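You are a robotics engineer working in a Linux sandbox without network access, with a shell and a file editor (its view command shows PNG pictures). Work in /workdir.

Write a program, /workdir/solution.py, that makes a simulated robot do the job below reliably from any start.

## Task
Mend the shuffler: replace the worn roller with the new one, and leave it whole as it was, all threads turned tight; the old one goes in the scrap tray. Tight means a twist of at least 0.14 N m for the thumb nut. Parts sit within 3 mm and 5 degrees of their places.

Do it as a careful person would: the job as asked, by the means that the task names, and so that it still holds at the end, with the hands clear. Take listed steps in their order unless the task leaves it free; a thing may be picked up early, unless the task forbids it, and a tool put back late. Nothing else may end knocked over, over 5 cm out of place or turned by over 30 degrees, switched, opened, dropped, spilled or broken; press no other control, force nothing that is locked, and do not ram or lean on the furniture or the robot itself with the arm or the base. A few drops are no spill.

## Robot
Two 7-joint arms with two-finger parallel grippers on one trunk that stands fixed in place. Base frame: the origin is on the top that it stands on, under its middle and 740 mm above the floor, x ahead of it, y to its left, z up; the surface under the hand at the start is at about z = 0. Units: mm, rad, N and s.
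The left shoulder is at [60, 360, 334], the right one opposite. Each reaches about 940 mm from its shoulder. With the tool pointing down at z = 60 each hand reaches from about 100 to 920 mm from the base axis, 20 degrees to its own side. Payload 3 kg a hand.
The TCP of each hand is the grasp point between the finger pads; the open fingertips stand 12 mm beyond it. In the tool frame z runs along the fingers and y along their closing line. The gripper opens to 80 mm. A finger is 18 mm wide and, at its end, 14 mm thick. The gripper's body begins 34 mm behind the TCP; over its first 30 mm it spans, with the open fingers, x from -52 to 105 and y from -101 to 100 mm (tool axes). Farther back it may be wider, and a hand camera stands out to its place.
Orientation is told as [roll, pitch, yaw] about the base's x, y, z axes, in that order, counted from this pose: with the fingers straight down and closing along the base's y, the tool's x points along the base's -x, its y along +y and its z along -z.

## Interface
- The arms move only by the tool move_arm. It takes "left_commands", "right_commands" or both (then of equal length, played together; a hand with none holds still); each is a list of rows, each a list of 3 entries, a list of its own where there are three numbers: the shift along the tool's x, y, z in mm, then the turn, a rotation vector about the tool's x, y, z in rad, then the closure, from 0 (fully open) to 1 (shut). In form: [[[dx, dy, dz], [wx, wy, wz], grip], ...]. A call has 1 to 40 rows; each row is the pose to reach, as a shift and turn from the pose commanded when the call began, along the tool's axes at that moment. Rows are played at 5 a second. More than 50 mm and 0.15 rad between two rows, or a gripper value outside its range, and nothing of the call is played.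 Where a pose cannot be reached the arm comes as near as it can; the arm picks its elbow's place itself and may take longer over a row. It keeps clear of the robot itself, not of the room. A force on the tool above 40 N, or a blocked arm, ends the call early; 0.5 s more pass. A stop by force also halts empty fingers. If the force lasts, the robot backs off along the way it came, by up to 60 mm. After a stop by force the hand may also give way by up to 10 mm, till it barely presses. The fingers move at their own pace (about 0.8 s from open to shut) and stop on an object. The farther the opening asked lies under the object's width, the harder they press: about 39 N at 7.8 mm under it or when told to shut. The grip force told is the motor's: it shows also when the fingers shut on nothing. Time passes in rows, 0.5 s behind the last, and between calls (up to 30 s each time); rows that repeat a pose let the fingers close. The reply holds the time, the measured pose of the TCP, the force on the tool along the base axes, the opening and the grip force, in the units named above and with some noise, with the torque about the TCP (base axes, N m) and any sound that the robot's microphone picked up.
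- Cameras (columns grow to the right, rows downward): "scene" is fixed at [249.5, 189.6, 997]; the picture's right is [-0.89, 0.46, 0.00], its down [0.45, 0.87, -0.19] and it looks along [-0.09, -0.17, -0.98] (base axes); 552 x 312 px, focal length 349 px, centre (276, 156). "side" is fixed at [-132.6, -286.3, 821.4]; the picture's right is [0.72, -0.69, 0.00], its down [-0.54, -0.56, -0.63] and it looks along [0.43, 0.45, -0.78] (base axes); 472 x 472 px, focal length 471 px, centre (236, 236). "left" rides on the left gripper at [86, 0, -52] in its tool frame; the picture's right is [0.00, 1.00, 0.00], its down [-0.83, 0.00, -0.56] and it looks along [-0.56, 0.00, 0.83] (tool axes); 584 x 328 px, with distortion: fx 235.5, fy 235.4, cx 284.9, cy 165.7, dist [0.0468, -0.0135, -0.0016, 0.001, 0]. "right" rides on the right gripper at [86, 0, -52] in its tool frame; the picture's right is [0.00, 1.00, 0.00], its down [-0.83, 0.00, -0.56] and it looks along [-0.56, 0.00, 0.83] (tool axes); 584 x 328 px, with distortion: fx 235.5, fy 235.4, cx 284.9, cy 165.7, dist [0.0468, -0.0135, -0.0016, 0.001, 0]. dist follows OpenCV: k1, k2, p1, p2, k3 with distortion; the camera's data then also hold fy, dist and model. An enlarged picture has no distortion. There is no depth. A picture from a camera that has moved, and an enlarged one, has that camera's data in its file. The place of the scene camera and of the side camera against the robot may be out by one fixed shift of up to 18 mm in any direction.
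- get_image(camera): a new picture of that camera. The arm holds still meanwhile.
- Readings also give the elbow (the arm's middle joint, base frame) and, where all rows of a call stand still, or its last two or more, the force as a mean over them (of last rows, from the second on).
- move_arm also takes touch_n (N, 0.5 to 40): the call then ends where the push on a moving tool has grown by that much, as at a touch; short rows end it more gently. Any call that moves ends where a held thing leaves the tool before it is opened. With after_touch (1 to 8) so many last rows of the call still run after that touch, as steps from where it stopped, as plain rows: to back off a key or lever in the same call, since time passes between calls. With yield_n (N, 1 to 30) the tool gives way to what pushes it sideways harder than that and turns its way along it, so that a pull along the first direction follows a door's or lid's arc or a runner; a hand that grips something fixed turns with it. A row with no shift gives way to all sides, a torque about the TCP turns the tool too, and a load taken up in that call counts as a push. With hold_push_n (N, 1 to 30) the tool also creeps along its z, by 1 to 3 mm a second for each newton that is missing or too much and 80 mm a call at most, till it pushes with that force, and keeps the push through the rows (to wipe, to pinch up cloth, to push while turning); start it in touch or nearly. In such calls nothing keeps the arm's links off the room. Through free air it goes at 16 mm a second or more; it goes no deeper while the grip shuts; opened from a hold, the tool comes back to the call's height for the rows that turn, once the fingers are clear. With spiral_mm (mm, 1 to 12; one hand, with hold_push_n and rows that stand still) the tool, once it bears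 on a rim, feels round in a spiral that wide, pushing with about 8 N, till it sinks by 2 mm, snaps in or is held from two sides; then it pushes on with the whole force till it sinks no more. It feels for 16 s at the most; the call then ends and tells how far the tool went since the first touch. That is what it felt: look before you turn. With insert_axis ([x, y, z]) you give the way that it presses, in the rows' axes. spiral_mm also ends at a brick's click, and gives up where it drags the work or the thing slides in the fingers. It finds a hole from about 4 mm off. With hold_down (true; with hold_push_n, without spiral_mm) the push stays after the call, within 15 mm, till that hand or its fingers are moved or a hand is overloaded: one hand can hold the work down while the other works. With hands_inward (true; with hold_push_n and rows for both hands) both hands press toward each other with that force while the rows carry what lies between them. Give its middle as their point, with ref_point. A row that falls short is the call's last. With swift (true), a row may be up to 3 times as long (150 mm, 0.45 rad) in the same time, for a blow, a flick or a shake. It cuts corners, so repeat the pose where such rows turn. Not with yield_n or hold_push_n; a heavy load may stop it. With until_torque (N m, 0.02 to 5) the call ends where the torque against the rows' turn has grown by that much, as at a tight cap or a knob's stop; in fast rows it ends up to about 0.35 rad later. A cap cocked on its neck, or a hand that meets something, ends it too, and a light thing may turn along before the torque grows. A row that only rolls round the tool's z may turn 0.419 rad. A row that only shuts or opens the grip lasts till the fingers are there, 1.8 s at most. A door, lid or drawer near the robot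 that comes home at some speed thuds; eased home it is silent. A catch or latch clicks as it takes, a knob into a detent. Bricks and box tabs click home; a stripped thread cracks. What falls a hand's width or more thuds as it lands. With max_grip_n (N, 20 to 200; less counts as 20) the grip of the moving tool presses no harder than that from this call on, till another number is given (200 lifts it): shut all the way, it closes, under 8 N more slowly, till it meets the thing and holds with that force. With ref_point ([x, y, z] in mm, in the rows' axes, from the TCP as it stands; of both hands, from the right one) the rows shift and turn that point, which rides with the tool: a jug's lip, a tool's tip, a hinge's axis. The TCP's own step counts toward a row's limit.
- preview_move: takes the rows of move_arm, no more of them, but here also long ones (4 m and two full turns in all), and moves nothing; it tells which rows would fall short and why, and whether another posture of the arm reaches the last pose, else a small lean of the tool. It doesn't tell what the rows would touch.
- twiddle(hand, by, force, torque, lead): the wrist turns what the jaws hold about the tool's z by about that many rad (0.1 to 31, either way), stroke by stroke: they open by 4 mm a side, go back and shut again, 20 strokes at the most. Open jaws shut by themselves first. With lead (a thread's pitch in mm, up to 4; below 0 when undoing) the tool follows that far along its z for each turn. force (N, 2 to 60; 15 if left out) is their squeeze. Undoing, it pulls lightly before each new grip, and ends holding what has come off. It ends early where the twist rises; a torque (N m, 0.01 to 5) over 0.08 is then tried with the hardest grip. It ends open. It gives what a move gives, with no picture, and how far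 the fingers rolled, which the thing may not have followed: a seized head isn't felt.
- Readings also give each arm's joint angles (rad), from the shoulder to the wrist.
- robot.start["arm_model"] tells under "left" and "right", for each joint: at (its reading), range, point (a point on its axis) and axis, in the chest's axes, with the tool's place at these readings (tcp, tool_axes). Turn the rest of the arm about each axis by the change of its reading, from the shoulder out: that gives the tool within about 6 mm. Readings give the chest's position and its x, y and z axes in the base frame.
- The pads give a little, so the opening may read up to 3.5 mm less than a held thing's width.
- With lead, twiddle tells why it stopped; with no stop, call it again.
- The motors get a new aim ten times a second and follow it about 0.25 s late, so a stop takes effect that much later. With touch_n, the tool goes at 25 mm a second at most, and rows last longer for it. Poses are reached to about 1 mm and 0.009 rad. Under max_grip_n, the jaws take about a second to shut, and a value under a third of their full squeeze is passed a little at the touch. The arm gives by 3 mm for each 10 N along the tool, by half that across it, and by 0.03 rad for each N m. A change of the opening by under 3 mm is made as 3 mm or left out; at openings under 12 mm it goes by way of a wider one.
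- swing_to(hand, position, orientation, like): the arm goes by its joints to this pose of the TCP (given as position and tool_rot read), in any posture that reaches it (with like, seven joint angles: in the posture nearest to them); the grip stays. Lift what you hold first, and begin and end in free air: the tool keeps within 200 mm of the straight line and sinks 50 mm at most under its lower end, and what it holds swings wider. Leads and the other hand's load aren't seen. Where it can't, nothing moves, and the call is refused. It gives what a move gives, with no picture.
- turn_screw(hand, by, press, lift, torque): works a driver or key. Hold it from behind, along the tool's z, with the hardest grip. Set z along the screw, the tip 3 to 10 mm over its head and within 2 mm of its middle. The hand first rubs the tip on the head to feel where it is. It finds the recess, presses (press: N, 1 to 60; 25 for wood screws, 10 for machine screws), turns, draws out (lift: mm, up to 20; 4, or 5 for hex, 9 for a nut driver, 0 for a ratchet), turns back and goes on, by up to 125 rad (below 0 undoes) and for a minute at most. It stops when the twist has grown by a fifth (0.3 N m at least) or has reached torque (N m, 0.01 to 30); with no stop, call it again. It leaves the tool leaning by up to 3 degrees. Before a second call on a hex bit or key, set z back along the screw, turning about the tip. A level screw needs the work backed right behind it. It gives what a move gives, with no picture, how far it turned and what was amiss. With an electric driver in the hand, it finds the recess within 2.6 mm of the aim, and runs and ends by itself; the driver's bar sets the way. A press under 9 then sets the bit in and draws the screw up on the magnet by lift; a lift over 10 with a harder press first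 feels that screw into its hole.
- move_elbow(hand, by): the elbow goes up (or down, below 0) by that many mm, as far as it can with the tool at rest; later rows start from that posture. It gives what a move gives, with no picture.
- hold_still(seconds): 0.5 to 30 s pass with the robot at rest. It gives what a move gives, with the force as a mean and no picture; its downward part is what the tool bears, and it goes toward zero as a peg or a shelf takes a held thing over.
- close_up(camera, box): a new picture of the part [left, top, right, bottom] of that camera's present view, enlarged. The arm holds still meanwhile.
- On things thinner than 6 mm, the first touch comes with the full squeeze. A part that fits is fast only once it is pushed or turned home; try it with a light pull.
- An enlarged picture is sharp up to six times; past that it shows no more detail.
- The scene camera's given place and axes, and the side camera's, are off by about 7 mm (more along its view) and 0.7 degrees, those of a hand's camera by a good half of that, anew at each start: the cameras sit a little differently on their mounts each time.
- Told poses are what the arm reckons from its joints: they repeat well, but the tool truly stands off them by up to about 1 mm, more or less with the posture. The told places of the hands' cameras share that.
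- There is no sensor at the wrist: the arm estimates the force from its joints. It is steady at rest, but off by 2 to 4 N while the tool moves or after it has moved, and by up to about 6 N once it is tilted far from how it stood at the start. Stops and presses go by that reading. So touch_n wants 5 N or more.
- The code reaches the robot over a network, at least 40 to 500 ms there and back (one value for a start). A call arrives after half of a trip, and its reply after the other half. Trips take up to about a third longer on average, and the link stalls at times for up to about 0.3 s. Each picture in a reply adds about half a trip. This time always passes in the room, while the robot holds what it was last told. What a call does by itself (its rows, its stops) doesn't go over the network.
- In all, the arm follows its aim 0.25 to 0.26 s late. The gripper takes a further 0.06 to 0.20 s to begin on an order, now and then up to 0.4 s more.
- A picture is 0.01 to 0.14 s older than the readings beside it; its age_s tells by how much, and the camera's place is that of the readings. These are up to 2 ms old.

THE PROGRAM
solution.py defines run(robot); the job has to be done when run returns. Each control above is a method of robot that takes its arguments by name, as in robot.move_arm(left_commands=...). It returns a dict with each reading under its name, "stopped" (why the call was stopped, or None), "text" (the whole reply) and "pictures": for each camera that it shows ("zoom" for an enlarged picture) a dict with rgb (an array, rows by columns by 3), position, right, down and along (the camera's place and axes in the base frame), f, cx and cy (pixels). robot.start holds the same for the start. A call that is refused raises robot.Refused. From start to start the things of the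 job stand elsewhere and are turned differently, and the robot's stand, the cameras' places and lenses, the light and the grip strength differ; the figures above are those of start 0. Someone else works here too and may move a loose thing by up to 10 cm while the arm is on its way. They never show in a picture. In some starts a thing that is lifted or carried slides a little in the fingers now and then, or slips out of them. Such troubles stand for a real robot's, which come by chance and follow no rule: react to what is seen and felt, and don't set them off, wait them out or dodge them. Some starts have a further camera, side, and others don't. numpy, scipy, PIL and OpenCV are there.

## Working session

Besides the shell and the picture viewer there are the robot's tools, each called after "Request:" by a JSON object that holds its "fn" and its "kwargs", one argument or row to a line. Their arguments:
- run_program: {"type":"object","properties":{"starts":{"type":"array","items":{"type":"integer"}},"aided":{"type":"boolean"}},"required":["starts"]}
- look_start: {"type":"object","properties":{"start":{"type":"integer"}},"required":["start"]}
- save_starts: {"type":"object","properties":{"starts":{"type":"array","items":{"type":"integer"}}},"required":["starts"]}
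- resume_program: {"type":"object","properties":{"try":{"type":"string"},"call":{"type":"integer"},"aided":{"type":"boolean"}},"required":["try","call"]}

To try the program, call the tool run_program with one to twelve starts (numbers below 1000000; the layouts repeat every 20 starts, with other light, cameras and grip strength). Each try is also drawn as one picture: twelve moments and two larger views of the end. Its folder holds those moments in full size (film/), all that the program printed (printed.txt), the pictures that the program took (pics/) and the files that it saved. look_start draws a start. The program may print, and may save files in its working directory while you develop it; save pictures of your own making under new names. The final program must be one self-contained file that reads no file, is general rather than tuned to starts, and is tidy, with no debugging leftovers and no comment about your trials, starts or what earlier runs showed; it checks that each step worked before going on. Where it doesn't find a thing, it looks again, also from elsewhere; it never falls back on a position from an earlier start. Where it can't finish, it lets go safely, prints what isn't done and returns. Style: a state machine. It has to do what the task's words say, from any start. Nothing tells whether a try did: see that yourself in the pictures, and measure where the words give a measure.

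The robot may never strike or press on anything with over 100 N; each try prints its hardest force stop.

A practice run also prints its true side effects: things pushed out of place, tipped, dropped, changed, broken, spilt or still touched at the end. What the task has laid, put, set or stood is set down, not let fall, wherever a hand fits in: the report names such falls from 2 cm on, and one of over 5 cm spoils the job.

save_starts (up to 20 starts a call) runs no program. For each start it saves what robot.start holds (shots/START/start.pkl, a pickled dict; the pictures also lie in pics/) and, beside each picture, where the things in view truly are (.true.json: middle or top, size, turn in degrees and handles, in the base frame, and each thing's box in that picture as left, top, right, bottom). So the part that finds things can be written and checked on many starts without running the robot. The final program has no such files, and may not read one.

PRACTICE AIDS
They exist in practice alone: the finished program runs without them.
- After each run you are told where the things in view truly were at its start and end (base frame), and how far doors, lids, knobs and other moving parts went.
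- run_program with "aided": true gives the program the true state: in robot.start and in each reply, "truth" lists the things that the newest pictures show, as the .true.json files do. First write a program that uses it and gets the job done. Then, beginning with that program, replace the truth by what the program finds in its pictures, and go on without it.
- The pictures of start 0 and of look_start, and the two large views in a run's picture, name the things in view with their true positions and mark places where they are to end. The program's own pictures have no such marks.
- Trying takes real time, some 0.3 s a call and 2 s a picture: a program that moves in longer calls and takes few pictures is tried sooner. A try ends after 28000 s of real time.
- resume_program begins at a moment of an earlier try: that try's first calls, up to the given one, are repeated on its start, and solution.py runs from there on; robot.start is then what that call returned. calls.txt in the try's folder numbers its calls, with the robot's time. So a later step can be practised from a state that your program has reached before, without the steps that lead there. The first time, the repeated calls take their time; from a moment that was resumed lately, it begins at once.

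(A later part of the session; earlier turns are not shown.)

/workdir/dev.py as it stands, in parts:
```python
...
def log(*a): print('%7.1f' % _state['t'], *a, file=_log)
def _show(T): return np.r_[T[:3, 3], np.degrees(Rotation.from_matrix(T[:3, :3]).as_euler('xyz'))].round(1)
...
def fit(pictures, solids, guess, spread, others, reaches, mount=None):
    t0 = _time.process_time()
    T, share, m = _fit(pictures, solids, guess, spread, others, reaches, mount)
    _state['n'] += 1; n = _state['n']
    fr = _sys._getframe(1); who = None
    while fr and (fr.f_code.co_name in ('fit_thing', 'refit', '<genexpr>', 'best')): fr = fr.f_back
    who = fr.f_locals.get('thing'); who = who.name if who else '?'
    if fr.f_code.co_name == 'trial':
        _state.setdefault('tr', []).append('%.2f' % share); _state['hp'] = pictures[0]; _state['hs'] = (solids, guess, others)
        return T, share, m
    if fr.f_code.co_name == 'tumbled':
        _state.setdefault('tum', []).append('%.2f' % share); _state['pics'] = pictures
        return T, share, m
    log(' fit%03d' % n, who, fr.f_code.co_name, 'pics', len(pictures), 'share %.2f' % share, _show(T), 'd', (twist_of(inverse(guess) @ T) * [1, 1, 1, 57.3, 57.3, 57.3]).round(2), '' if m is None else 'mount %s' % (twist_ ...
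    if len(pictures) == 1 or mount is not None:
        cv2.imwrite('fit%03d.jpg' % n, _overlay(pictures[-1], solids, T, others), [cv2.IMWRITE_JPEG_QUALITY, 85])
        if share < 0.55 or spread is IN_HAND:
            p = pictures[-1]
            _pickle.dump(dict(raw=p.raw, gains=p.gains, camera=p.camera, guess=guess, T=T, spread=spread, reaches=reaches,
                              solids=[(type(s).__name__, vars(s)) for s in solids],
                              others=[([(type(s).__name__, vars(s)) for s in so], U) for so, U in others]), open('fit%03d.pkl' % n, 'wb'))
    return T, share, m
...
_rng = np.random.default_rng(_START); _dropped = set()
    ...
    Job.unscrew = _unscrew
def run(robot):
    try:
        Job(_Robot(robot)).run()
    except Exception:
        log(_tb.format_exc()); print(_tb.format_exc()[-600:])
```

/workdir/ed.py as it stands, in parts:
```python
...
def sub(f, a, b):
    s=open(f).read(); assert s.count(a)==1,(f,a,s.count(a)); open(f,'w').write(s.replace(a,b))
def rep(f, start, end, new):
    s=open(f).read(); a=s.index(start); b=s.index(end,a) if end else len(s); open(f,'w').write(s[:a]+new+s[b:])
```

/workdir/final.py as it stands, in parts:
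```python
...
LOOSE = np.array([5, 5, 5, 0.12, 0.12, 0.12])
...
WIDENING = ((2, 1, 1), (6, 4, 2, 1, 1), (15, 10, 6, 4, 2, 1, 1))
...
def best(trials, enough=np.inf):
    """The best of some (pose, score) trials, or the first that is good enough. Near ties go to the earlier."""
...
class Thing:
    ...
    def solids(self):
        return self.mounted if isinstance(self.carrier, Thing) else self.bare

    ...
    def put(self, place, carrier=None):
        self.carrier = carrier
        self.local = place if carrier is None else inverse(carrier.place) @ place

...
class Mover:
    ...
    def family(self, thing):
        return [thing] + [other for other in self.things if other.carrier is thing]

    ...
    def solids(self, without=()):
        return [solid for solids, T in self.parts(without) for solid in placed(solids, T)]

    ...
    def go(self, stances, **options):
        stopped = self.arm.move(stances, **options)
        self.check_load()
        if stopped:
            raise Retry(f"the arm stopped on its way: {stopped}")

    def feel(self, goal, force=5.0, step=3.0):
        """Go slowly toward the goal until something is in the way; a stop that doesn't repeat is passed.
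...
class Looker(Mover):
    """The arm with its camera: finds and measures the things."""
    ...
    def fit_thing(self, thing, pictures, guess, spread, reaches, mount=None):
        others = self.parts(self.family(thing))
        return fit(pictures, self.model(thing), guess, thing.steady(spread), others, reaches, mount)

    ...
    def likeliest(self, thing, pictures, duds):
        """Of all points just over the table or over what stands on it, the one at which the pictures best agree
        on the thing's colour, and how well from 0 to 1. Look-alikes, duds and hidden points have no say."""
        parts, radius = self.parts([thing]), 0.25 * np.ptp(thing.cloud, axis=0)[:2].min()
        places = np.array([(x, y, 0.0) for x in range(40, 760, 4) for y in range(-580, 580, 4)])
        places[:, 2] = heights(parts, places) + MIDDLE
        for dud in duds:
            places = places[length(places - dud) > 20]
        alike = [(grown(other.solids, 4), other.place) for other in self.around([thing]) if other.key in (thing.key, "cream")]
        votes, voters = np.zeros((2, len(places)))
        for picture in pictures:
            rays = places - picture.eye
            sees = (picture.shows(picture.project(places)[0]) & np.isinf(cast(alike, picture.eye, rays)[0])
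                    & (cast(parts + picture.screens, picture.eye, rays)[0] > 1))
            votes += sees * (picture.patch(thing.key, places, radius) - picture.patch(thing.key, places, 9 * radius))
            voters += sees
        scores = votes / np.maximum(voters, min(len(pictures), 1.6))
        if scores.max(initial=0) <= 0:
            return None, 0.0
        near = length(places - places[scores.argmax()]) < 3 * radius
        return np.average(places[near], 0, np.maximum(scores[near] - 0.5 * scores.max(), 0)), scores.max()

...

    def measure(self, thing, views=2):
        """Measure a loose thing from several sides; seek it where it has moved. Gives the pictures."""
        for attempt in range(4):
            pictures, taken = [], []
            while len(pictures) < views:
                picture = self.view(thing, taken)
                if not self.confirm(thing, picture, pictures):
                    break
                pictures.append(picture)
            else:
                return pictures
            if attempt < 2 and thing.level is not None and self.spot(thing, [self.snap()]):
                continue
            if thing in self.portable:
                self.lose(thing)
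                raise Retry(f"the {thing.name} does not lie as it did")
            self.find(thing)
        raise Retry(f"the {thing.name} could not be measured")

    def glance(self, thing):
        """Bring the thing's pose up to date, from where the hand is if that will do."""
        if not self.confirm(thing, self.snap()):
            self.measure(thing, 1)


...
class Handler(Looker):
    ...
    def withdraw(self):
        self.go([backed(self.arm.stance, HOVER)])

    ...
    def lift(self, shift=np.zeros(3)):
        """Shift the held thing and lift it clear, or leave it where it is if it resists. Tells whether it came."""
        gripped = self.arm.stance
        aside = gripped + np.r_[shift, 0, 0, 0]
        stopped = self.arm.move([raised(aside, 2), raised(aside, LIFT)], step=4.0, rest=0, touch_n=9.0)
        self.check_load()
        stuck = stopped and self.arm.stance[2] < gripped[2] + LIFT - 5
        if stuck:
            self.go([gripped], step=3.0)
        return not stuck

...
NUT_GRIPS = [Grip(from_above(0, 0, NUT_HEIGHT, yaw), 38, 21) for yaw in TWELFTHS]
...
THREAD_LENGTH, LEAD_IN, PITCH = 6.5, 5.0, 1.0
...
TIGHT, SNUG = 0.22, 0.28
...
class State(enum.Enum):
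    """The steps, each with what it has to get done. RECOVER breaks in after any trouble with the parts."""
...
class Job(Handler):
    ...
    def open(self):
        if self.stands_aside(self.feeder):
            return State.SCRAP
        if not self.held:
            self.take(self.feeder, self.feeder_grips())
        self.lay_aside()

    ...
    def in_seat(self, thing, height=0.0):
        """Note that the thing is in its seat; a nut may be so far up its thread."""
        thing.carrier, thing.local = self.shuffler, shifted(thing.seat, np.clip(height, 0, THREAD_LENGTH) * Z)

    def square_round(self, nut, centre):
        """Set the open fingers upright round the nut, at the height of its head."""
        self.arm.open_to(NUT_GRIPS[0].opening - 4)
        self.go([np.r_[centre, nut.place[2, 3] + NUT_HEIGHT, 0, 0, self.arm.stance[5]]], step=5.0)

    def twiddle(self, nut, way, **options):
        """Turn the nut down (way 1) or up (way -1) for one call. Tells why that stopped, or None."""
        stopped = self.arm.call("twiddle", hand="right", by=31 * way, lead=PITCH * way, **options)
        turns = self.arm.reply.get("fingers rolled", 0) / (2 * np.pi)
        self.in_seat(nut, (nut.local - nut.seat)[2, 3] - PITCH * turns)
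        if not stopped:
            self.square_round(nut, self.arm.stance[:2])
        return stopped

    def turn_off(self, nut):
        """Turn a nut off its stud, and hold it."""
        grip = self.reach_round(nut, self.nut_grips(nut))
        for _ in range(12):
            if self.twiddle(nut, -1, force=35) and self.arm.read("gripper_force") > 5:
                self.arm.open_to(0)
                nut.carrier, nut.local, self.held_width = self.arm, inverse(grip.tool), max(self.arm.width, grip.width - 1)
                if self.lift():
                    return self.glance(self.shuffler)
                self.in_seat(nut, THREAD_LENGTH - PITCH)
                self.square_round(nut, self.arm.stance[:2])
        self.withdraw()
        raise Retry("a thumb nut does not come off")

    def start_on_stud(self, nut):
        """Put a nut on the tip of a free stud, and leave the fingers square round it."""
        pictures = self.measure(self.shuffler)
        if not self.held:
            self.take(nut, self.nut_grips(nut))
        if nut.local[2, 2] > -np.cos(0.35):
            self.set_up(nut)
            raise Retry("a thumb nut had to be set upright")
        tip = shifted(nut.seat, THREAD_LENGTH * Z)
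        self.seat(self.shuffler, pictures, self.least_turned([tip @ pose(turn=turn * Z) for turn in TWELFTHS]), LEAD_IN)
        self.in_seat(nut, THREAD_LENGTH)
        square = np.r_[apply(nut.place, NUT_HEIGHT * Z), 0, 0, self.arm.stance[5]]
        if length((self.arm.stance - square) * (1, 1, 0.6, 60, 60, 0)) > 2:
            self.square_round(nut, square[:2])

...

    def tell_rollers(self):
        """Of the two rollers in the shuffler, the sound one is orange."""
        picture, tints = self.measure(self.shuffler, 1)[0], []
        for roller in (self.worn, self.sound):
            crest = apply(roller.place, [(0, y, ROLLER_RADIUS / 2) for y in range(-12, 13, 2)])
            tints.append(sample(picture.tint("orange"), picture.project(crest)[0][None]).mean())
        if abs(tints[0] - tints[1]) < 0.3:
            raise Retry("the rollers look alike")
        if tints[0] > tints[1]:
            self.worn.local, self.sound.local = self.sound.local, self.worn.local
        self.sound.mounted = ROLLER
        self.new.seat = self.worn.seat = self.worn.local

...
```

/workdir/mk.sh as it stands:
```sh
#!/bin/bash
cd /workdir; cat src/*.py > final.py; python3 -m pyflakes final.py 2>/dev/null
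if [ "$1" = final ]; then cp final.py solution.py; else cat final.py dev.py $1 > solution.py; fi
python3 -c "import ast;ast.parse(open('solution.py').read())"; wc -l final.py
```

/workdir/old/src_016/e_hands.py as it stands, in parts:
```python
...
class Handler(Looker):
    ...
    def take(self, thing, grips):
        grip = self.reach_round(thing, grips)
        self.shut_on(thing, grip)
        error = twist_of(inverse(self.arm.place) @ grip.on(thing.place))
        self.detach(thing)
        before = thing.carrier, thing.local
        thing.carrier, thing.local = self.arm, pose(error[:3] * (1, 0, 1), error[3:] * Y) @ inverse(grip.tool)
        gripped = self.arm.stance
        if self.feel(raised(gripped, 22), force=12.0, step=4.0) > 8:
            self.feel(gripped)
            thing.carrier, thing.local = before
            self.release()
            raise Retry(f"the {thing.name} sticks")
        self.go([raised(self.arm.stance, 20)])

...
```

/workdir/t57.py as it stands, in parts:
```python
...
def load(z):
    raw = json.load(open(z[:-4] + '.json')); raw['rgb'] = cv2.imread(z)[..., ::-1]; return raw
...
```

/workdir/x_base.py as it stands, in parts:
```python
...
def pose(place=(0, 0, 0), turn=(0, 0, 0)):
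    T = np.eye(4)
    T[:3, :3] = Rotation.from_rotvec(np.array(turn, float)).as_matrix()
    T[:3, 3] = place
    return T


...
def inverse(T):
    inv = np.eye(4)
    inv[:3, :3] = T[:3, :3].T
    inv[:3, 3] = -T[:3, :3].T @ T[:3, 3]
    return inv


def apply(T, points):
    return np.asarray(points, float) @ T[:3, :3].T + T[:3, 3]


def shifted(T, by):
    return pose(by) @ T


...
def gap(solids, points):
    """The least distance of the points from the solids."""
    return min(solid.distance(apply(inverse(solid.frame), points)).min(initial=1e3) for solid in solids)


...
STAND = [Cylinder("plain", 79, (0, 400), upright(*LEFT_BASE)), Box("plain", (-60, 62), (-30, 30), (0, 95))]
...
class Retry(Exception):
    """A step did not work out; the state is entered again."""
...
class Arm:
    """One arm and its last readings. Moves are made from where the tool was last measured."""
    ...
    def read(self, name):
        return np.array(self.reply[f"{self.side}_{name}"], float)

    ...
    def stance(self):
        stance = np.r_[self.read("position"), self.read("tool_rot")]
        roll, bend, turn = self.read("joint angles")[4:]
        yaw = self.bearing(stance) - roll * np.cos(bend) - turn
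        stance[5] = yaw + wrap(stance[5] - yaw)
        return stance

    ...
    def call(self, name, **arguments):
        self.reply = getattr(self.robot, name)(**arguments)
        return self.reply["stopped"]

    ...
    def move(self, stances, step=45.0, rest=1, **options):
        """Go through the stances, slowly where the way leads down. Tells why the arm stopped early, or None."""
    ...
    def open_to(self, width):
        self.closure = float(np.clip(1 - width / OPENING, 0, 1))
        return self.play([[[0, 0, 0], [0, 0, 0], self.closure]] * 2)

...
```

```bash
cd /workdir; cat ed.py; cat > e6.py <<'E'
from ed import *
sub(D, "scores = votes / np.maximum(voters, min(len(pictures), 1.6))", "scores = votes / np.maximum(voters, np.clip(len(pictures), 1, 1.6))")
sub(D, '''    def measure(self, thing, views=2):
''', '''    def orient(self, thing, pictures):
        """A flat part may look much the same turned half round; keep the way round that fits the pictures best."""
        ways = thing.place, thing.place @ pose(turn=np.pi * Z)
        thing.put(best((way, self.fit_thing(thing, pictures, way, LOOSE / 10, WIDENING[0])[1]) for way in ways)[0])

    def measure(self, thing, views=2):
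''')
sub(D, '''            else:
                return pictures
            if attempt''', '''            else:
                if thing in self.portable and thing.axis is None:
                    self.orient(thing, pictures)
                return pictures
            if attempt''')
sub(E, '''            self.go([gripped], step=3.0)
''', '''            self.feel(gripped)
''')
sub(F, '''Tells why that stopped, or None."""
        stopped = self.arm.call("twiddle", hand="right", by=31 * way, lead=PITCH * way, **options)
''', '''Tells why that stopped, if it did."""
        stopped = self.arm.call("twiddle", hand="right", by=31 * way, lead=PITCH * way, **options) or ""
''')
rep(F, '''        for _ in range(12):
            if self.twiddle(nut, -1, force=35)''', '''    def start_on_stud''', '''        stopped = self.twiddle(nut, -1, force=35)
        if "come off" in stopped:
            self.arm.open_to(0)
            nut.carrier, nut.local, self.held_width = self.arm, inverse(grip.tool), max(self.arm.width, grip.width - 1)
            if self.lift():
                return self.glance(self.shuffler)
            self.in_seat(nut, THREAD_LENGTH - PITCH)
        self.let_go_of_nut()
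        raise Retry("a thumb nut is not off yet")

''')
rep(F, '''    def twiddle(self, nut, way''', '''    def turn_off''', '''    def twiddle(self, nut, way, **options):
        """Turn the nut down (way 1) or up (way -1) until something stops that, and tell what did."""
        for _ in range(12):
            stopped = self.arm.call("twiddle", hand="right", by=31 * way, lead=PITCH * way, **options)
            turns = self.arm.reply.get("fingers rolled", 0) / (2 * np.pi)
            self.in_seat(nut, (nut.local - nut.seat)[2, 3] - PITCH * turns)
            if stopped:
                return stopped
            self.square_round(nut, self.arm.stance[:2])
        return "nothing"

    def let_go_of_nut(self):
        self.arm.open_to(NUT_GRIPS[0].opening)
        self.withdraw()

''')
rep(F, '''        for _ in range(12):
            stopped = self.twiddle(nut, 1''', '''    def tell_rollers''', '''        tight = "torque asked for" in self.twiddle(nut, 1, force=20, torque=TIGHT)
        if tight:
            self.arm.call("twiddle", hand="right", by=1.5, lead=PITCH, force=20, torque=SNUG)
        self.let_go_of_nut()
        return tight

''')
sub(F, '''        stopped = self.twiddle(nut, -1, force=35)
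        if "come off" in stopped:
''', '''        if "come off" in self.twiddle(nut, -1, force=35):
''')
E
python3 e6.py; diff <(cat old/src_055/*.py) <(cat src/*.py)
```

```text
A,B,C,D,E,F=['/workdir/src/'+x for x in ('a_model.py','b_vision.py','c_arm.py','d_world.py','e_hands.py','f_job.py')]
def sub(f, a, b):
    s=open(f).read(); assert s.count(a)==1,(f,a,s.count(a)); open(f,'w').write(s.replace(a,b))
def rep(f, start, end, new):
    s=open(f).read(); a=s.index(start); b=s.index(end,a) if end else len(s); open(f,'w').write(s[:a]+new+s[b:])
1095c1095
<         scores = votes / np.maximum(voters, min(len(pictures), 1.6))
---
>         scores = votes / np.maximum(voters, np.clip(len(pictures), 1, 1.6))
1162a1163,1167
>     def orient(self, thing, pictures):
>         """A flat part may look much the same turned half round; keep the way round that fits the pictures best."""
>         ways = thing.place, thing.place @ pose(turn=np.pi * Z)
>         thing.put(best((way, self.fit_thing(thing, pictures, way, LOOSE / 10, WIDENING[0])[1]) for way in ways)[0])
> 
1172a1178,1179
>                 if thing in self.portable and thing.axis is None:
>                     self.orient(thing, pictures)
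1348c1355
<             self.go([gripped], step=3.0)
---
>             self.feel(gripped)
1806,1810c1813,1819
<         """Turn the nut down (way 1) or up (way -1) for one call. Tells why that stopped, or None."""
<         stopped = self.arm.call("twiddle", hand="right", by=31 * way, lead=PITCH * way, **options)
<         turns = self.arm.reply.get("fingers rolled", 0) / (2 * np.pi)
<         self.in_seat(nut, (nut.local - nut.seat)[2, 3] - PITCH * turns)
<         if not stopped:
---
>         """Turn the nut down (way 1) or up (way -1) until something stops that, and tell what did."""
>         for _ in range(12):
>             stopped = self.arm.call("twiddle", hand="right", by=31 * way, lead=PITCH * way, **options)
>             turns = self.arm.reply.get("fingers rolled", 0) / (2 * np.pi)
>             self.in_seat(nut, (nut.local - nut.seat)[2, 3] - PITCH * turns)
>             if stopped:
>                 return stopped
1812c1821,1825
<         return stopped
---
>         return "nothing"
> 
>     def let_go_of_nut(self):
>         self.arm.open_to(NUT_GRIPS[0].opening)
>         self.withdraw()
1817,1826c1830,1837
<         for _ in range(12):
<             if self.twiddle(nut, -1, force=35) and self.arm.read("gripper_force") > 5:
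<                 self.arm.open_to(0)
<                 nut.carrier, nut.local, self.held_width = self.arm, inverse(grip.tool), max(self.arm.width, grip.width - 1)
<                 if self.lift():
<                     return self.glance(self.shuffler)
<                 self.in_seat(nut, THREAD_LENGTH - PITCH)
<                 self.square_round(nut, self.arm.stance[:2])
<         self.withdraw()
<         raise Retry("a thumb nut does not come off")
---
>         if "come off" in self.twiddle(nut, -1, force=35):
>             self.arm.open_to(0)
>             nut.carrier, nut.local, self.held_width = self.arm, inverse(grip.tool), max(self.arm.width, grip.width - 1)
>             if self.lift():
>                 return self.glance(self.shuffler)
>             self.in_seat(nut, THREAD_LENGTH - PITCH)
>         self.let_go_of_nut()
>         raise Retry("a thumb nut is not off yet")
1845,1849c1856
<         for _ in range(12):
<             stopped = self.twiddle(nut, 1, force=20, torque=TIGHT)
<             if stopped:
<                 break
<         tight = "torque asked for" in (stopped or "")
---
>         tight = "torque asked for" in self.twiddle(nut, 1, force=20, torque=TIGHT)
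1852,1853c1859
<         self.arm.open_to(NUT_GRIPS[0].opening)
<         self.withdraw()
---
>         self.let_go_of_nut()
```

```bash
cd /workdir; python3 - <<'E'
s = open('dev.py').read()
add = '''if 600000 <= _START < 700000:
    _measure = Looker.measure
    def _measure2(self, thing, views=2):
        fr = _sys._getframe(1); who = fr.f_code.co_name
        while fr.f_code.co_name.upper() not in State.__members__: fr = fr.f_back
        key = (id(thing), fr.f_code.co_name)
        if who in ('reach_round', 'scrap', 'fit_roller', 'close', 'start_on_stud') and thing.carrier is None and key not in _dropped:
            _dropped.add(key)
            if _rng.random() < (1 if thing is self.feeder else 0.6):
                for _ in range(200):
                    h, r = _rng.uniform(0, 6.3), _rng.uniform(25, 100)
                    turn = _rng.uniform(-0.6, 0.6) * (0.3 if thing is self.shuffler else 1) + (np.pi * (_START % 2) if thing is self.feeder else 0)
                    if thing is self.feeder and _START % 4 == 1: r, turn = 0, np.pi
                    T = shifted(thing.place, (r * np.cos(h), r * np.sin(h), 0)) @ pose(turn=turn * Z)
                    if gap(self.solids(self.family(thing)) + STAND, apply(T, thing.cloud)) > 8:
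                        log('!! INJECTED SHIFT', thing.name, _show(thing.place), '->', _show(T)); thing.put(T); break
        return _measure(self, thing, views)
    Looker.measure = _measure2
    _call = Arm.call
    def _call2(self, name, **k):
        if name == 'twiddle' and abs(k['by']) > 30 and _rng.random() < 0.2:
            stopped = _call(self, name, **dict(k, by=np.sign(k['by']) * _rng.uniform(1, 8)))
            if stopped: return stopped
            self.open_to(0); log('!! INJECTED STOP')
            self.reply['stopped'] = 'the force on the tool passed its limit at 51 N'
            return self.reply['stopped']
        return _call(self, name, **k)
    Arm.call = _call2
_orient = Looker.orient
def _orient2(self, thing, pictures):
    before = thing.place; _orient(self, thing, pictures)
    if thing.place is not before: log('!! turned round', _show(thing.place))
Looker.orient = _orient2
def run(robot):'''
s = s.replace('def run(robot):', add)
s = s.replace("fr = _sys._getframe(1); who = None\n", "fr = _sys._getframe(1); who = None\n")
open('dev.py', 'w').write(s)
E
./mk.sh
```

```text
1893 final.py
```

Request:
{"fn": "run_program", "kwargs": {
  "starts": [600011,600013,600010,600012,600003,600005,600008,600016],
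  "aided": true
}}

```text
start 600011: the program ran to its end; ended at 1540 s after 586 calls; force stops 1, the hardest at 50 N; side effects: none; picture: runs/060_start600011/film.png
truly, at the start (base frame, mm): card shuffler middle [277.0, 42.0, 46.0], turned -26.0 degrees; card feeder middle [236.0, 62.0, 90.0], turned -26.0 degrees; feed roller middle [213.0, 73.0, 69.0], turned -26.0 degrees; new roller middle [273.0, 275.0, 19.0], turned -62.0 degrees; thumb nut middle [210.0, 11.0, 91.0], turned -26.0 degrees; thumb nut middle [260.0, 115.0, 91.0], turned -26.0 degrees; worn roller middle [258.0, 52.0, 69.0], turned -26.0 degrees; scrap tray top [305.0, -200.0, 4.0], turned -90.0 degrees; leaflet middle [607.0, 22.0, 133.0], turned -92.0 degrees; roller rest middle [273.0, 276.0, 11.0], turned -62.0 degrees; scrap tray middle [305.0, -200.0, 13.0], turned -90.0 degrees
truly, at the end (base frame, mm): card shuffler middle [267.0, 20.0, 46.0], turned -21.0 degrees; card feeder middle [224.0, 37.0, 90.0], turned -21.0 degrees; feed roller middle [200.0, 45.0, 69.0], turned -21.0 degrees; new roller middle [246.0, 27.0, 69.0], turned -21.0 degrees; thumb nut middle [202.0, -18.0, 91.0], turned 146.0 degrees; thumb nut middle [244.0, 91.0, 91.0], turned 9.0 degrees; worn roller middle [304.0, -200.0, 15.0], turned 121.0 degrees; scrap tray top [305.0, -199.0, 4.0], turned -90.0 degrees; scrap tray middle [305.0, -199.0, 13.0], turned -90.0 degrees; leaflet middle [607.0, 22.0, 133.0], turned -92.0 degrees
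While taking off the thumb nuts: a thumb nut is not off yet.
While taking off the thumb nuts: a thumb nut is not off yet.
While taking off the thumb nuts: a thumb nut is not off yet.
The shuffler is mended.

start 600013: the program ran to its end; ended at 1355 s after 571 calls; force stops 0; side effects: none; picture: runs/060_start600013/film.png
truly, at the start (base frame, mm): card shuffler middle [322.0, 86.0, 46.0], turned -139.0 degrees; card feeder middle [357.0, 116.0, 90.0], turned -139.0 degrees; feed roller middle [376.0, 133.0, 69.0], turned -139.0 degrees; new roller middle [241.0, 268.0, 19.0], turned -109.0 degrees; thumb nut middle [319.0, 161.0, 91.0], turned -139.0 degrees; thumb nut middle [396.0, 74.0, 91.0], turned -139.0 degrees; worn roller middle [338.0, 100.0, 69.0], turned -139.0 degrees; scrap tray top [255.0, -200.0, 4.0], turned -90.0 degrees; leaflet middle [587.0, -69.0, 133.0], turned -84.0 degrees; scrap tray middle [255.0, -200.0, 13.0], turned -90.0 degrees; roller rest middle [241.0, 269.0, 11.0], turned -109.0 degrees
truly, at the end (base frame, mm): card shuffler middle [322.0, 84.0, 46.0], turned -139.0 degrees; card feeder middle [356.0, 114.0, 90.0], turned -139.0 degrees; feed roller middle [376.0, 131.0, 69.0], turned -139.0 degrees; new roller middle [339.0, 99.0, 69.0], turned -139.0 degrees; thumb nut middle [319.0, 159.0, 91.0], turned -29.0 degrees; thumb nut middle [395.0, 71.0, 91.0], turned 79.0 degrees; worn roller middle [254.0, -184.0, 15.0], turned -50.0 degrees; scrap tray top [255.0, -200.0, 4.0], turned -90.0 degrees; leaflet middle [587.0, -69.0, 133.0], turned -84.0 degrees; scrap tray middle [255.0, -200.0, 13.0], turned -90.0 degrees
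While taking off the thumb nuts: a thumb nut is not off yet.
While putting the worn roller in the scrap tray: the worn roller slipped out of the fingers.
The shuffler is mended.

start 600010: the program ran to its end; ended at 1370 s after 529 calls; force stops 0; side effects: none; picture: runs/060_start600010/film.png
truly, at the start (base frame, mm): card shuffler middle [243.0, 47.0, 46.0], turned -72.0 degrees; card feeder middle [228.0, 91.0, 90.0], turned -72.0 degrees; feed roller middle [220.0, 115.0, 69.0], turned -72.0 degrees; new roller middle [358.0, 271.0, 19.0], turned -56.0 degrees; thumb nut middle [173.0, 74.0, 91.0], turned -72.0 degrees; thumb nut middle [283.0, 110.0, 91.0], turned -72.0 degrees; worn roller middle [236.0, 68.0, 69.0], turned -72.0 degrees; scrap tray top [255.0, -200.0, 4.0], turned -90.0 degrees; leaflet middle [542.0, -23.0, 133.0], turned -75.0 degrees; roller rest middle [358.0, 271.0, 11.0], turned -56.0 degrees
truly, at the end (base frame, mm): card shuffler middle [239.0, 39.0, 46.0], turned -67.0 degrees; card feeder middle [222.0, 82.0, 90.0], turned -68.0 degrees; feed roller middle [212.0, 106.0, 69.0], turned -67.0 degrees; new roller middle [230.0, 60.0, 69.0], turned -67.0 degrees; thumb nut middle [167.0, 60.0, 91.0], turned -15.0 degrees; thumb nut middle [274.0, 105.0, 91.0], turned 74.0 degrees; worn roller middle [252.0, -184.0, 15.0], turned 131.0 degrees; scrap tray top [255.0, -200.0, 4.0], turned -90.0 degrees; leaflet middle [542.0, -23.0, 133.0], turned -75.0 degrees; scrap tray middle [255.0, -200.0, 13.0], turned -90.0 degrees
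While taking off the thumb nuts: a thumb nut is not off yet.
While taking off the thumb nuts: a thumb nut is not off yet.
The shuffler is mended.

start 600012: the program ran to its end; ended at 1972 s after 707 calls; force stops 0; side effects: none; picture: runs/060_start600012/film.png
truly, at the start (base frame, mm): card shuffler middle [220.0, 149.0, 46.0], turned -18.0 degrees; card feeder middle [176.0, 163.0, 90.0], turned -18.0 degrees; feed roller middle [152.0, 171.0, 69.0], turned -18.0 degrees; new roller middle [344.0, 323.0, 19.0], turned -85.0 degrees; thumb nut middle [157.0, 108.0, 91.0], turned -18.0 degrees; thumb nut middle [193.0, 219.0, 91.0], turned -18.0 degrees; worn roller middle [199.0, 156.0, 69.0], turned -18.0 degrees; scrap tray top [305.0, -150.0, 4.0], turned -90.0 degrees; leaflet middle [558.0, 179.0, 133.0], turned -100.0 degrees; roller rest middle [344.0, 324.0, 11.0], turned -85.0 degrees
truly, at the end (base frame, mm): card shuffler middle [218.0, 144.0, 46.0], turned -15.0 degrees; card feeder middle [173.0, 157.0, 90.0], turned -16.0 degrees; feed roller middle [149.0, 164.0, 69.0], turned -15.0 degrees; new roller middle [196.0, 150.0, 69.0], turned -16.0 degrees; thumb nut middle [157.0, 101.0, 91.0], turned 68.0 degrees; thumb nut middle [188.0, 213.0, 91.0], turned -167.0 degrees; worn roller middle [304.0, -150.0, 15.0], turned -5.0 degrees; scrap tray top [305.0, -150.0, 4.0], turned -90.0 degrees; scrap tray middle [305.0, -150.0, 13.0], turned -90.0 degrees
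While taking off the thumb nuts: a thumb nut is not off yet.
While taking off the thumb nuts: a thumb nut is not off yet.
While taking off the thumb nuts: a thumb nut is not off yet.
While screwing the thumb nuts tight: a thumb nut is not tight yet.
The shuffler is mended.

start 600003: the program ran to its end; ended at 2147 s after 1102 calls; force stops 0; side effects: none; picture: runs/060_start600003/film.png
truly, at the start (base frame, mm): card shuffler middle [228.0, 97.0, 46.0], turned -141.0 degrees; card feeder middle [264.0, 126.0, 90.0], turned -141.0 degrees; feed roller middle [283.0, 142.0, 69.0], turned -141.0 degrees; new roller middle [216.0, 288.0, 19.0], turned -70.0 degrees; thumb nut middle [228.0, 172.0, 91.0], turned -141.0 degrees; thumb nut middle [301.0, 82.0, 91.0], turned -141.0 degrees; worn roller middle [244.0, 111.0, 69.0], turned -141.0 degrees; scrap tray top [255.0, -200.0, 4.0], turned -90.0 degrees; leaflet middle [598.0, 137.0, 133.0], turned -92.0 degrees; scrap tray middle [255.0, -200.0, 13.0], turned -90.0 degrees; roller rest middle [216.0, 289.0, 11.0], turned -70.0 degrees
truly, at the end (base frame, mm): card shuffler middle [223.0, 93.0, 46.0], turned -142.0 degrees; card feeder middle [260.0, 121.0, 90.0], turned -142.0 degrees; feed roller middle [280.0, 137.0, 69.0], turned -142.0 degrees; new roller middle [241.0, 107.0, 69.0], turned -142.0 degrees; thumb nut middle [225.0, 168.0, 91.0], turned -99.0 degrees; thumb nut middle [296.0, 76.0, 91.0], turned -65.0 degrees; worn roller middle [252.0, -169.0, 15.0], turned -52.0 degrees; scrap tray top [252.0, -184.0, 4.0], turned -93.0 degrees; scrap tray middle [252.0, -184.0, 13.0], turned -93.0 degrees
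While taking off the thumb nuts: a thumb nut is not off yet.
While screwing the thumb nuts tight: a thumb nut is not tight yet.
While screwing the thumb nuts tight: the thumb nut is not where it was.
While screwing the thumb nuts tight: the thumb nut does not lie as it did.
While screwing the thumb nuts tight: the thumb nut slipped out of the fingers.
While screwing the thumb nuts tight: the fingers met something at the thumb nut.
While screwing the thumb nuts tight: a thumb nut had to be set upright.
While screwing the thumb nuts tight: the thumb nut slipped out of the fingers.
While screwing the thumb nuts tight: the thumb nut slipped out of the fingers.
While screwing the thumb nuts tight: a thumb nut does not stand upright yet.
While screwing the thumb nuts tight: a thumb nut had to be set upright.
While screwing the thumb nuts tight: a thumb nut is not tight yet.
The shuffler is mended.

start 600005: the program ran to its end; ended at 1375 s after 514 calls; force stops 0; side effects: none; picture: runs/060_start600005/film.png
truly, at the start (base frame, mm): card shuffler middle [268.0, 117.0, 46.0], turned -116.0 degrees; card feeder middle [288.0, 159.0, 90.0], turned -116.0 degrees; feed roller middle [300.0, 182.0, 69.0], turned -116.0 degrees; new roller middle [361.0, 333.0, 19.0], turned -57.0 degrees; thumb nut middle [237.0, 185.0, 91.0], turned -116.0 degrees; thumb nut middle [341.0, 134.0, 91.0], turned -116.0 degrees; worn roller middle [278.0, 137.0, 69.0], turned -116.0 degrees; scrap tray top [305.0, -150.0, 4.0], turned -90.0 degrees; leaflet middle [544.0, -20.0, 133.0], turned -84.0 degrees; roller rest middle [361.0, 334.0, 11.0], turned -57.0 degrees
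truly, at the end (base frame, mm): card shuffler middle [265.0, 116.0, 46.0], turned -115.0 degrees; card feeder middle [285.0, 157.0, 90.0], turned -116.0 degrees; feed roller middle [296.0, 181.0, 69.0], turned -115.0 degrees; new roller middle [275.0, 136.0, 69.0], turned -115.0 degrees; thumb nut middle [233.0, 184.0, 91.0], turned 111.0 degrees; thumb nut middle [338.0, 134.0, 91.0], turned 159.0 degrees; worn roller middle [304.0, -149.0, 15.0], turned -117.0 degrees; scrap tray top [305.0, -150.0, 4.0], turned -90.0 degrees; leaflet middle [544.0, -20.0, 133.0], turned -84.0 degrees; scrap tray middle [305.0, -150.0, 13.0], turned -90.0 degrees
While taking off the thumb nuts: a thumb nut is not off yet.
While screwing the thumb nuts tight: a thumb nut is not tight yet.
The shuffler is mended.

start 600008: the program ran to its end; ended at 1445 s after 571 calls; force stops 0; side effects: none; picture: runs/060_start600008/film.png
truly, at the start (base frame, mm): card shuffler middle [172.0, 52.0, 46.0], turned -80.0 degrees; card feeder middle [164.0, 97.0, 90.0], turned -80.0 degrees; feed roller middle [160.0, 122.0, 69.0], turned -80.0 degrees; new roller middle [354.0, 311.0, 19.0], turned -125.0 degrees; thumb nut middle [107.0, 88.0, 91.0], turned -80.0 degrees; thumb nut middle [221.0, 108.0, 91.0], turned -80.0 degrees; worn roller middle [169.0, 73.0, 69.0], turned -80.0 degrees; scrap tray top [392.0, 46.0, 4.0], turned -45.0 degrees; leaflet middle [616.0, 146.0, 133.0], turned -95.0 degrees; scrap tray middle [392.0, 46.0, 13.0], turned -45.0 degrees; roller rest middle [354.0, 312.0, 11.0], turned -125.0 degrees
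truly, at the end (base frame, mm): card shuffler middle [169.0, 47.0, 46.0], turned -78.0 degrees; card feeder middle [161.0, 93.0, 90.0], turned -79.0 degrees; feed roller middle [155.0, 117.0, 69.0], turned -78.0 degrees; new roller middle [164.0, 69.0, 69.0], turned -78.0 degrees; thumb nut middle [103.0, 82.0, 91.0], turned 13.0 degrees; thumb nut middle [216.0, 105.0, 91.0], turned 62.0 degrees; worn roller middle [391.0, 47.0, 15.0], turned -84.0 degrees; scrap tray top [392.0, 46.0, 4.0], turned -45.0 degrees; scrap tray middle [392.0, 46.0, 13.0], turned -45.0 degrees
While taking off the thumb nuts: a thumb nut is not off yet.
While putting the card feeder back: the card feeder does not lie as it did.
The shuffler is mended.

start 600016: the program ran to its end; ended at 1565 s after 732 calls; force stops 0; side effects: none; picture: runs/060_start600016/film.png
truly, at the start (base frame, mm): card shuffler middle [402.0, 170.0, 46.0], turned -117.0 degrees; card feeder middle [423.0, 211.0, 90.0], turned -117.0 degrees; feed roller middle [435.0, 234.0, 69.0], turned -117.0 degrees; new roller middle [171.0, 269.0, 19.0], turned -67.0 degrees; thumb nut middle [372.0, 238.0, 91.0], turned -117.0 degrees; thumb nut middle [475.0, 186.0, 91.0], turned -117.0 degrees; worn roller middle [412.0, 189.0, 69.0], turned -117.0 degrees; scrap tray top [305.0, -100.0, 4.0], turned -90.0 degrees; leaflet middle [645.0, 264.0, 133.0], turned -91.0 degrees; scrap tray middle [305.0, -100.0, 13.0], turned -90.0 degrees
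truly, at the end (base frame, mm): card shuffler middle [400.0, 167.0, 46.0], turned -117.0 degrees; card feeder middle [421.0, 208.0, 90.0], turned -117.0 degrees; feed roller middle [432.0, 231.0, 69.0], turned -117.0 degrees; new roller middle [409.0, 187.0, 69.0], turned -117.0 degrees; thumb nut middle [369.0, 235.0, 91.0], turned -100.0 degrees; thumb nut middle [473.0, 183.0, 91.0], turned -97.0 degrees; worn roller middle [305.0, -99.0, 15.0], turned -110.0 degrees; scrap tray top [305.0, -100.0, 4.0], turned -90.0 degrees; scrap tray middle [305.0, -100.0, 13.0], turned -90.0 degrees
While taking off the thumb nuts: a thumb nut is not off yet.
While taking off the thumb nuts: a thumb nut is not off yet.
While screwing the thumb nuts tight: a thumb nut is not tight yet.
While screwing the thumb nuts tight: a thumb nut is not tight yet.
While screwing the thumb nuts tight: a thumb nut is not tight yet.
The shuffler is mended.
```

```bash
cd /workdir; grep -h "turned round" runs/060_*/log.txt | wc -l; grep -c "turned round" runs/060_*/log.txt; echo; grep -E "twiddle|!!" runs/060_start600011/log.txt | cut -c1-330 | head -40; echo; grep -E "!!|== (UNSCREW|OPEN|SCRAP|FIT|CLOSE|SCREW|DRAG)" runs/060_start600003/log.txt | cut -c1-170; grep -o "^ *[0-9.]* .*scrap tray \[[^]]*\]" runs/060_start600003/log.txt | sed 's/ truth.*scrap/ scrap/' | cut -c1-70
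```

```text
3
runs/060_start600003/log.txt:0
runs/060_start600005/log.txt:1
runs/060_start600008/log.txt:0
runs/060_start600010/log.txt:0
runs/060_start600011/log.txt:0
runs/060_start600012/log.txt:1
runs/060_start600013/log.txt:1
runs/060_start600016/log.txt:0

   55.3 !! INJECTED SHIFT shuffler [235.2  61.9  -0.3  -0.   -0.1 -25.9] -> [234.6  24.1  -0.3  -0.   -0.1 -20.4]
  139.5    #56 twiddle {'hand': 'right', 'by': -31, 'lead': -1.0, 'force': 35} -> [207.6, 2.7, 105.1] [0.002, -0.009, -1.246] F [0.4, -0.2, -0.7] w 20.8 30.4 q56 [-0.5, 0.4] >> stopped: the force on the tool passed its limit at 50 N (the readings are from after the stop); the commanded pose is now the measured one | fingers roll
  142.2 !! unscrew Retry('a thumb nut is not off yet')
  178.8    #81 twiddle {'hand': 'right', 'by': np.float64(-1.2173776435026071), 'lead': -1.0, 'force': 35} -> [207.9, 2.5, 104.6] [-0.007, -0.003, -2.881] F [0.1, 0.2, -0.2] w 35.3 0.0 q56 [0.3, 0.4] >> fingers rolled: -1.222 | strokes: 2 
  180.1 !! INJECTED STOP
  182.8 !! unscrew Retry('a thumb nut is not off yet')
  272.1    #105 twiddle {'hand': 'right', 'by': -31, 'lead': -1.0, 'force': 35} -> [203.0, -9.7, 105.5] [-0.005, -0.008, -1.801] F [0.1, 0.2, 0.0] w 33.8 0.1 q56 [0.1, 0.3] >> fingers rolled: -15.359 | strokes: 6 
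  342.7    #108 twiddle {'hand': 'right', 'by': -31, 'lead': -1.0, 'force': 35} -> [202.6, -14.7, 108.6] [0.019, 0.005, 1.977] F [0.9, 0.3, 1.3] w 53.5 0.2 q56 [0.1, 0.4] >> fingers rolled: -9.023 | strokes: 5 
  357.5    #111 twiddle {'hand': 'right', 'by': np.float64(-4.931952470262862), 'lead': -1.0, 'force': 35} -> [205.9, -21.5, 119.2] [0.002, -0.003, -0.995] F [-1.6, 0.3, -1.4] w 21.0 30.9 q56 [-0.8, 0.5] >> fingers rolled: -3.316 | strokes: 2 | stopped: it has come off its thread and is still held STOP it has come off its thread
  506.9    #159 twiddle {'hand': 'right', 'by': -31, 'lead': -1.0, 'force': 35} -> [244.0, 91.2, 104.6] [0.009, -0.004, -1.047] F [0.4, 1.6, 0.4] w 34.9 0.1 q56 [-1.0, 0.8] >> fingers rolled: -16.074 | strokes: 7 
  530.7    #162 twiddle {'hand': 'right', 'by': np.float64(-1.717454771925473), 'lead': -1.0, 'force': 35} -> [243.9, 90.5, 104.7] [0.0, -0.002, -1.427] F [-0.5, 1.3, 0.3] w 33.0 0.1 q56 [-0.9, 0.7] >> fingers rolled: -1.71 | strokes: 2 
  532.1 !! INJECTED STOP
  534.8 !! unscrew Retry('a thumb nut is not off yet')
  642.0    #191 twiddle {'hand': 'right', 'by': -31, 'lead': -1.0, 'force': 35} -> [243.8, 91.3, 107.7] [-0.002, 0.005, -1.047] F [0.5, 0.0, 0.3] w 32.8 0.1 q56 [-0.8, 0.7] >> fingers rolled: -15.533 | strokes: 6 
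  674.6    #194 twiddle {'hand': 'right', 'by': -31, 'lead': -1.0, 'force': 35} -> [243.6, 91.0, 113.8] [-0.002, 0.004, -1.042] F [0.3, 1.0, -1.1] w 20.8 34.4 q56 [-0.9, 0.7] >> fingers rolled: -6.283 | strokes: 3 | stopped: it has come off its thread and is still held STOP it has come off its thread and is still held
  702.2 !! INJECTED SHIFT shuffler [222.8  36.7  -0.4   0.    0.  -20.8] -> [256.7  40.   -0.4   0.    0.  -25.8]
  766.9 !! INJECTED SHIFT scrap tray [ 308.  -202.4    0.     0.     0.   -90.7] -> [ 254.3 -279.9    0.     0.     0.   -75.9]
  859.6 !! INJECTED SHIFT shuffler [223.5  36.3  -0.4   0.    0.  -20.8] -> [241.   62.8  -0.4   0.    0.  -18.5]
  878.2 !! INJECTED SHIFT new roller [275.3 270.3  19.    0.    0.  -60.9] -> [330.8 284.8  19.    0.    0.  -59.7]
  943.0 !! INJECTED SHIFT shuffler [223.4  36.4  -0.2   0.    0.  -20.8] -> [195.7  33.4  -0.2   0.    0.  -16.8]
  962.7 !! INJECTED SHIFT card feeder [ 440.6 -339.    -0.4    0.     0.   -20.2] -> [ 404.5 -364.8   -0.4    0.     0.   171.9]
 1035.1 !! INJECTED SHIFT shuffler [223.7  37.   -0.4   0.    0.  -21. ] -> [298.1  48.3  -0.4   0.    0.  -16.3]
 1055.8 !! INJECTED SHIFT thumb nut [339.9 139.4  -0.5   0.    0.  119.1] -> [315.8 119.7  -0.5   0.    0.   99.6]
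 1167.5    #495 twiddle {'hand': 'right', 'by': 31, 'lead': 1.0, 'force': 20, 'torque': 0.22} -> [202.8, -18.2, 107.0] [-0.007, 0.004, -0.536] F [-0.8, 0.6, 0.5] w 33.0 0.2 q56 [0.0, 0.3] >> fingers rolled: 20.595 | strokes: 7 
 1246.5    #498 twiddle {'hand': 'right', 'by': 31, 'lead': 1.0, 'force': 20, 'torque': 0.22} -> [202.2, -18.2, 100.8] [-0.005, 0.008, 1.731] F [-1.0, -0.4, 1.8] w 33.2 0.0 q56 [-0.1, 0.3] >> fingers rolled: 17.366 | strokes: 8 | stopped: the twist at the wrist rose to the torque asked for STOP the twist at the wrist rose to the
 1255.9    #499 twiddle {'hand': 'right', 'by': 1.5, 'lead': 1.0, 'force': 20, 'torque': 0.28} -> [202.4, -18.3, 100.1] [-0.009, -0.006, 0.237] F [-1.1, 1.5, -0.8] w 33.2 0.1 q56 [-0.1, 0.3] >> fingers rolled: 1.501 | strokes: 2 
 1277.8 !! INJECTED SHIFT thumb nut [279.7 179.5  -0.7   0.    0.   95.9] -> [316.6 126.1  -0.7   0.    0.   70.1]
 1391.5    #555 twiddle {'hand': 'right', 'by': 31, 'lead': 1.0, 'force': 20, 'torque': 0.22} -> [243.7, 90.3, 106.9] [0.0, 0.004, -0.539] F [-1.5, 1.0, 0.2] w 35.9 0.1 q56 [-0.1, 0.5] >> fingers rolled: 16.93 | strokes: 6 
 1454.1    #558 twiddle {'hand': 'right', 'by': 31, 'lead': 1.0, 'force': 20, 'torque': 0.22} -> [243.5, 90.6, 104.5] [-0.009, -0.014, -0.548] F [-0.6, 0.1, 0.1] w 34.9 0.0 q56 [-0.1, 0.5] >> fingers rolled: 15.708 | strokes: 6 
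 1491.7    #561 twiddle {'hand': 'right', 'by': 31, 'lead': 1.0, 'force': 20, 'torque': 0.22} -> [243.9, 90.6, 103.2] [0.009, -0.01, 0.89] F [-1.0, 1.0, 0.4] w 33.2 0.0 q56 [-0.2, 0.4] >> fingers rolled: 5.69 | strokes: 4 | stopped: the twist at the wrist rose to the torque asked for STOP the twist at the wrist rose to the torqu
 1506.7    #562 twiddle {'hand': 'right', 'by': 1.5, 'lead': 1.0, 'force': 20, 'torque': 0.28} -> [243.5, 90.2, 103.4] [0.013, -0.005, 0.442] F [-0.5, 1.1, 0.5] w 33.4 0.0 q56 [-0.2, 0.4] >> fingers rolled: 1.501 | strokes: 2 

   52.3 == UNSCREW
   52.3 !! INJECTED SHIFT shuffler [ 264.   126.2    0.3   -0.    -0.1 -141.4] -> [ 316.5   48.2    0.3   -0.    -0.1 -143.3]
  300.4 == UNSCREW
  344.5 !! INJECTED STOP
  347.0 !! unscrew Retry('a thumb nut is not off yet')
  350.6 == UNSCREW
  557.9 == UNSCREW
  557.9 == OPEN
  602.4 == OPEN
  602.4 == SCRAP
  607.4 !! INJECTED SHIFT scrap tray [ 255.5 -196.8    0.     0.     0.    88.6] -> [ 285.6 -183.5    0.     0.     0.    86.6]
  624.2 !! INJECTED SHIFT shuffler [ 262.   121.7    0.     0.     0.  -142.8] -> [ 246.    68.3    0.     0.     0.  -133.1]
  677.7 == SCRAP
  690.4 == FIT_ROLLER
  690.4 !! INJECTED SHIFT shuffler [ 262.3  121.8    0.1    0.     0.  -142.8] -> [ 231.6  137.7    0.1    0.     0.  -143.9]
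  707.0 !! INJECTED SHIFT new roller [217.  288.1  19.    0.    0.  110.6] -> [121.8 274.9  19.    0.    0.  141.3]
  795.5 == FIT_ROLLER
  807.4 == CLOSE
  816.1 !! INJECTED SHIFT card feeder [ 419.8 -180.1    0.1    0.     0.  -154.6] -> [ 477.4 -246.2    0.1    0.     0.    -8.8]
  864.8 == CLOSE
  874.3 == SCREW
  884.2 !! INJECTED SHIFT thumb nut [358.6  -0.9  -0.4   0.    0.  -86.2] -> [ 385.4  -15.9   -0.4    0.     0.  -108.1]
 1089.2 !! INJECTED STOP
 1100.5 !! screw Retry('a thumb nut is not tight yet')
 1104.6 == SCREW
 1205.2 == SCREW
 1214.1 !! INJECTED SHIFT thumb nut [ 298.1  -39.9   -0.8    0.     0.  -127.9] -> [ 213.5  -35.4   -0.8    0.     0.  -148.6]
 1238.5 !! reach_round Retry('the thumb nut is not where it was')
 1238.5 !! screw Retry('the thumb nut is not where it was')
 1243.5 == SCREW
 1270.0 !! reach_round Retry('the thumb nut does not lie as it did')
 1270.0 !! screw Retry('the thumb nut does not lie as it did')
 1306.9 == SCREW
 1354.2 !! lay Retry('the thumb nut slipped out of the fingers')
 1354.2 !! screw Retry('the thumb nut slipped out of the fingers')
 1390.0 == SCREW
 1437.4 !! reach_round Retry('the fingers met something at the thumb nut')
 1437.4 !! screw Retry('the fingers met something at the thumb nut')
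 1442.0 == SCREW
 1520.3 !! screw Retry('a thumb nut had to be set upright')
 1529.2 == SCREW
 1564.9 !! seat Retry('the thumb nut slipped out of the fingers')
 1564.9 !! screw Retry('the thumb nut slipped out of the fingers')
 1623.5 == SCREW
 1663.3 !! seat Retry('the thumb nut slipped out of the fingers')
 1663.3 !! screw Retry('the thumb nut slipped out of the fingers')
 1693.0 == SCREW
 1787.2 !! screw Retry('a thumb nut does not stand upright yet')
 1793.0 == SCREW
 1854.8 !! screw Retry('a thumb nut had to be set upright')
 1864.1 == SCREW
 1941.6 !! INJECTED STOP
 1953.6 !! screw Retry('a thumb nut is not tight yet')
 1957.7 == SCREW
 2124.1 == SCREW
   12.6       scrap tray [255, -200, 13]
  607.4 !! INJECTED SHIFT scrap tray [ 255.5 -196.8    0.     0.     0
 1442.0       scrap tray [252, -184, 13]
```

```bash
cd /workdir; cat > x_probe.py <<'E'

def show(tag, a):
    r = a.reply
    print(tag, r["t"], r["right_position"], "yaw %.2f" % a.stance[5], r["right_tool_rot"][:2], "w", r["right_grip_width"], "q", np.round(r["right_joint angles"], 2).tolist(), r.get("fingers rolled"), r.get("strokes"), (r["stopped"] or "")[:50])
def run(robot):
    a = Arm(robot, "right"); show("start", a); z = a.stance[2]
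    print([np.round(r, 2).tolist() for r in robot.start["arm_model"]["right"]["range"]] if "arm_model" in robot.start else "")
    for yaw in (3.0, 3.6, 1.5, 2.2):
        for way in (-1, 1):
            a.open_to(34)
            print(a.move([np.r_[a.stance[:2], z + (way > 0) * 2, 0, 0, yaw]], step=5.0) or "", end="")
            show("  at", a)
            a.call("twiddle", hand="right", by=(12.6 if way < 0 else 11.5) * way, lead=1.0 * way, force=35 if way < 0 else 20); show("yaw %.1f way %d" % (yaw, way), a)
E
python3 - <<'E'
import pickle,glob
s=pickle.load(open(sorted(glob.glob('/workdir/shots/*/start.pkl'))[0],'rb'))
print(s['arm_model']['right']['range'])
E
sed -i 's/self.shoulder = np.array(robot.start.*/self.shoulder = np.array([60., -360, 334])/' x_base.py; cat x_base.py x_probe.py > solution.py
```

```text
[[-2.86234, 2.86234], [-1.72788, 1.72788], [-2.86234, 2.86234], [0.10472, 3.03687], [-2.86234, 2.86234], [-0.57596, 3.12414], [-3.64774, 2.07694]]
```

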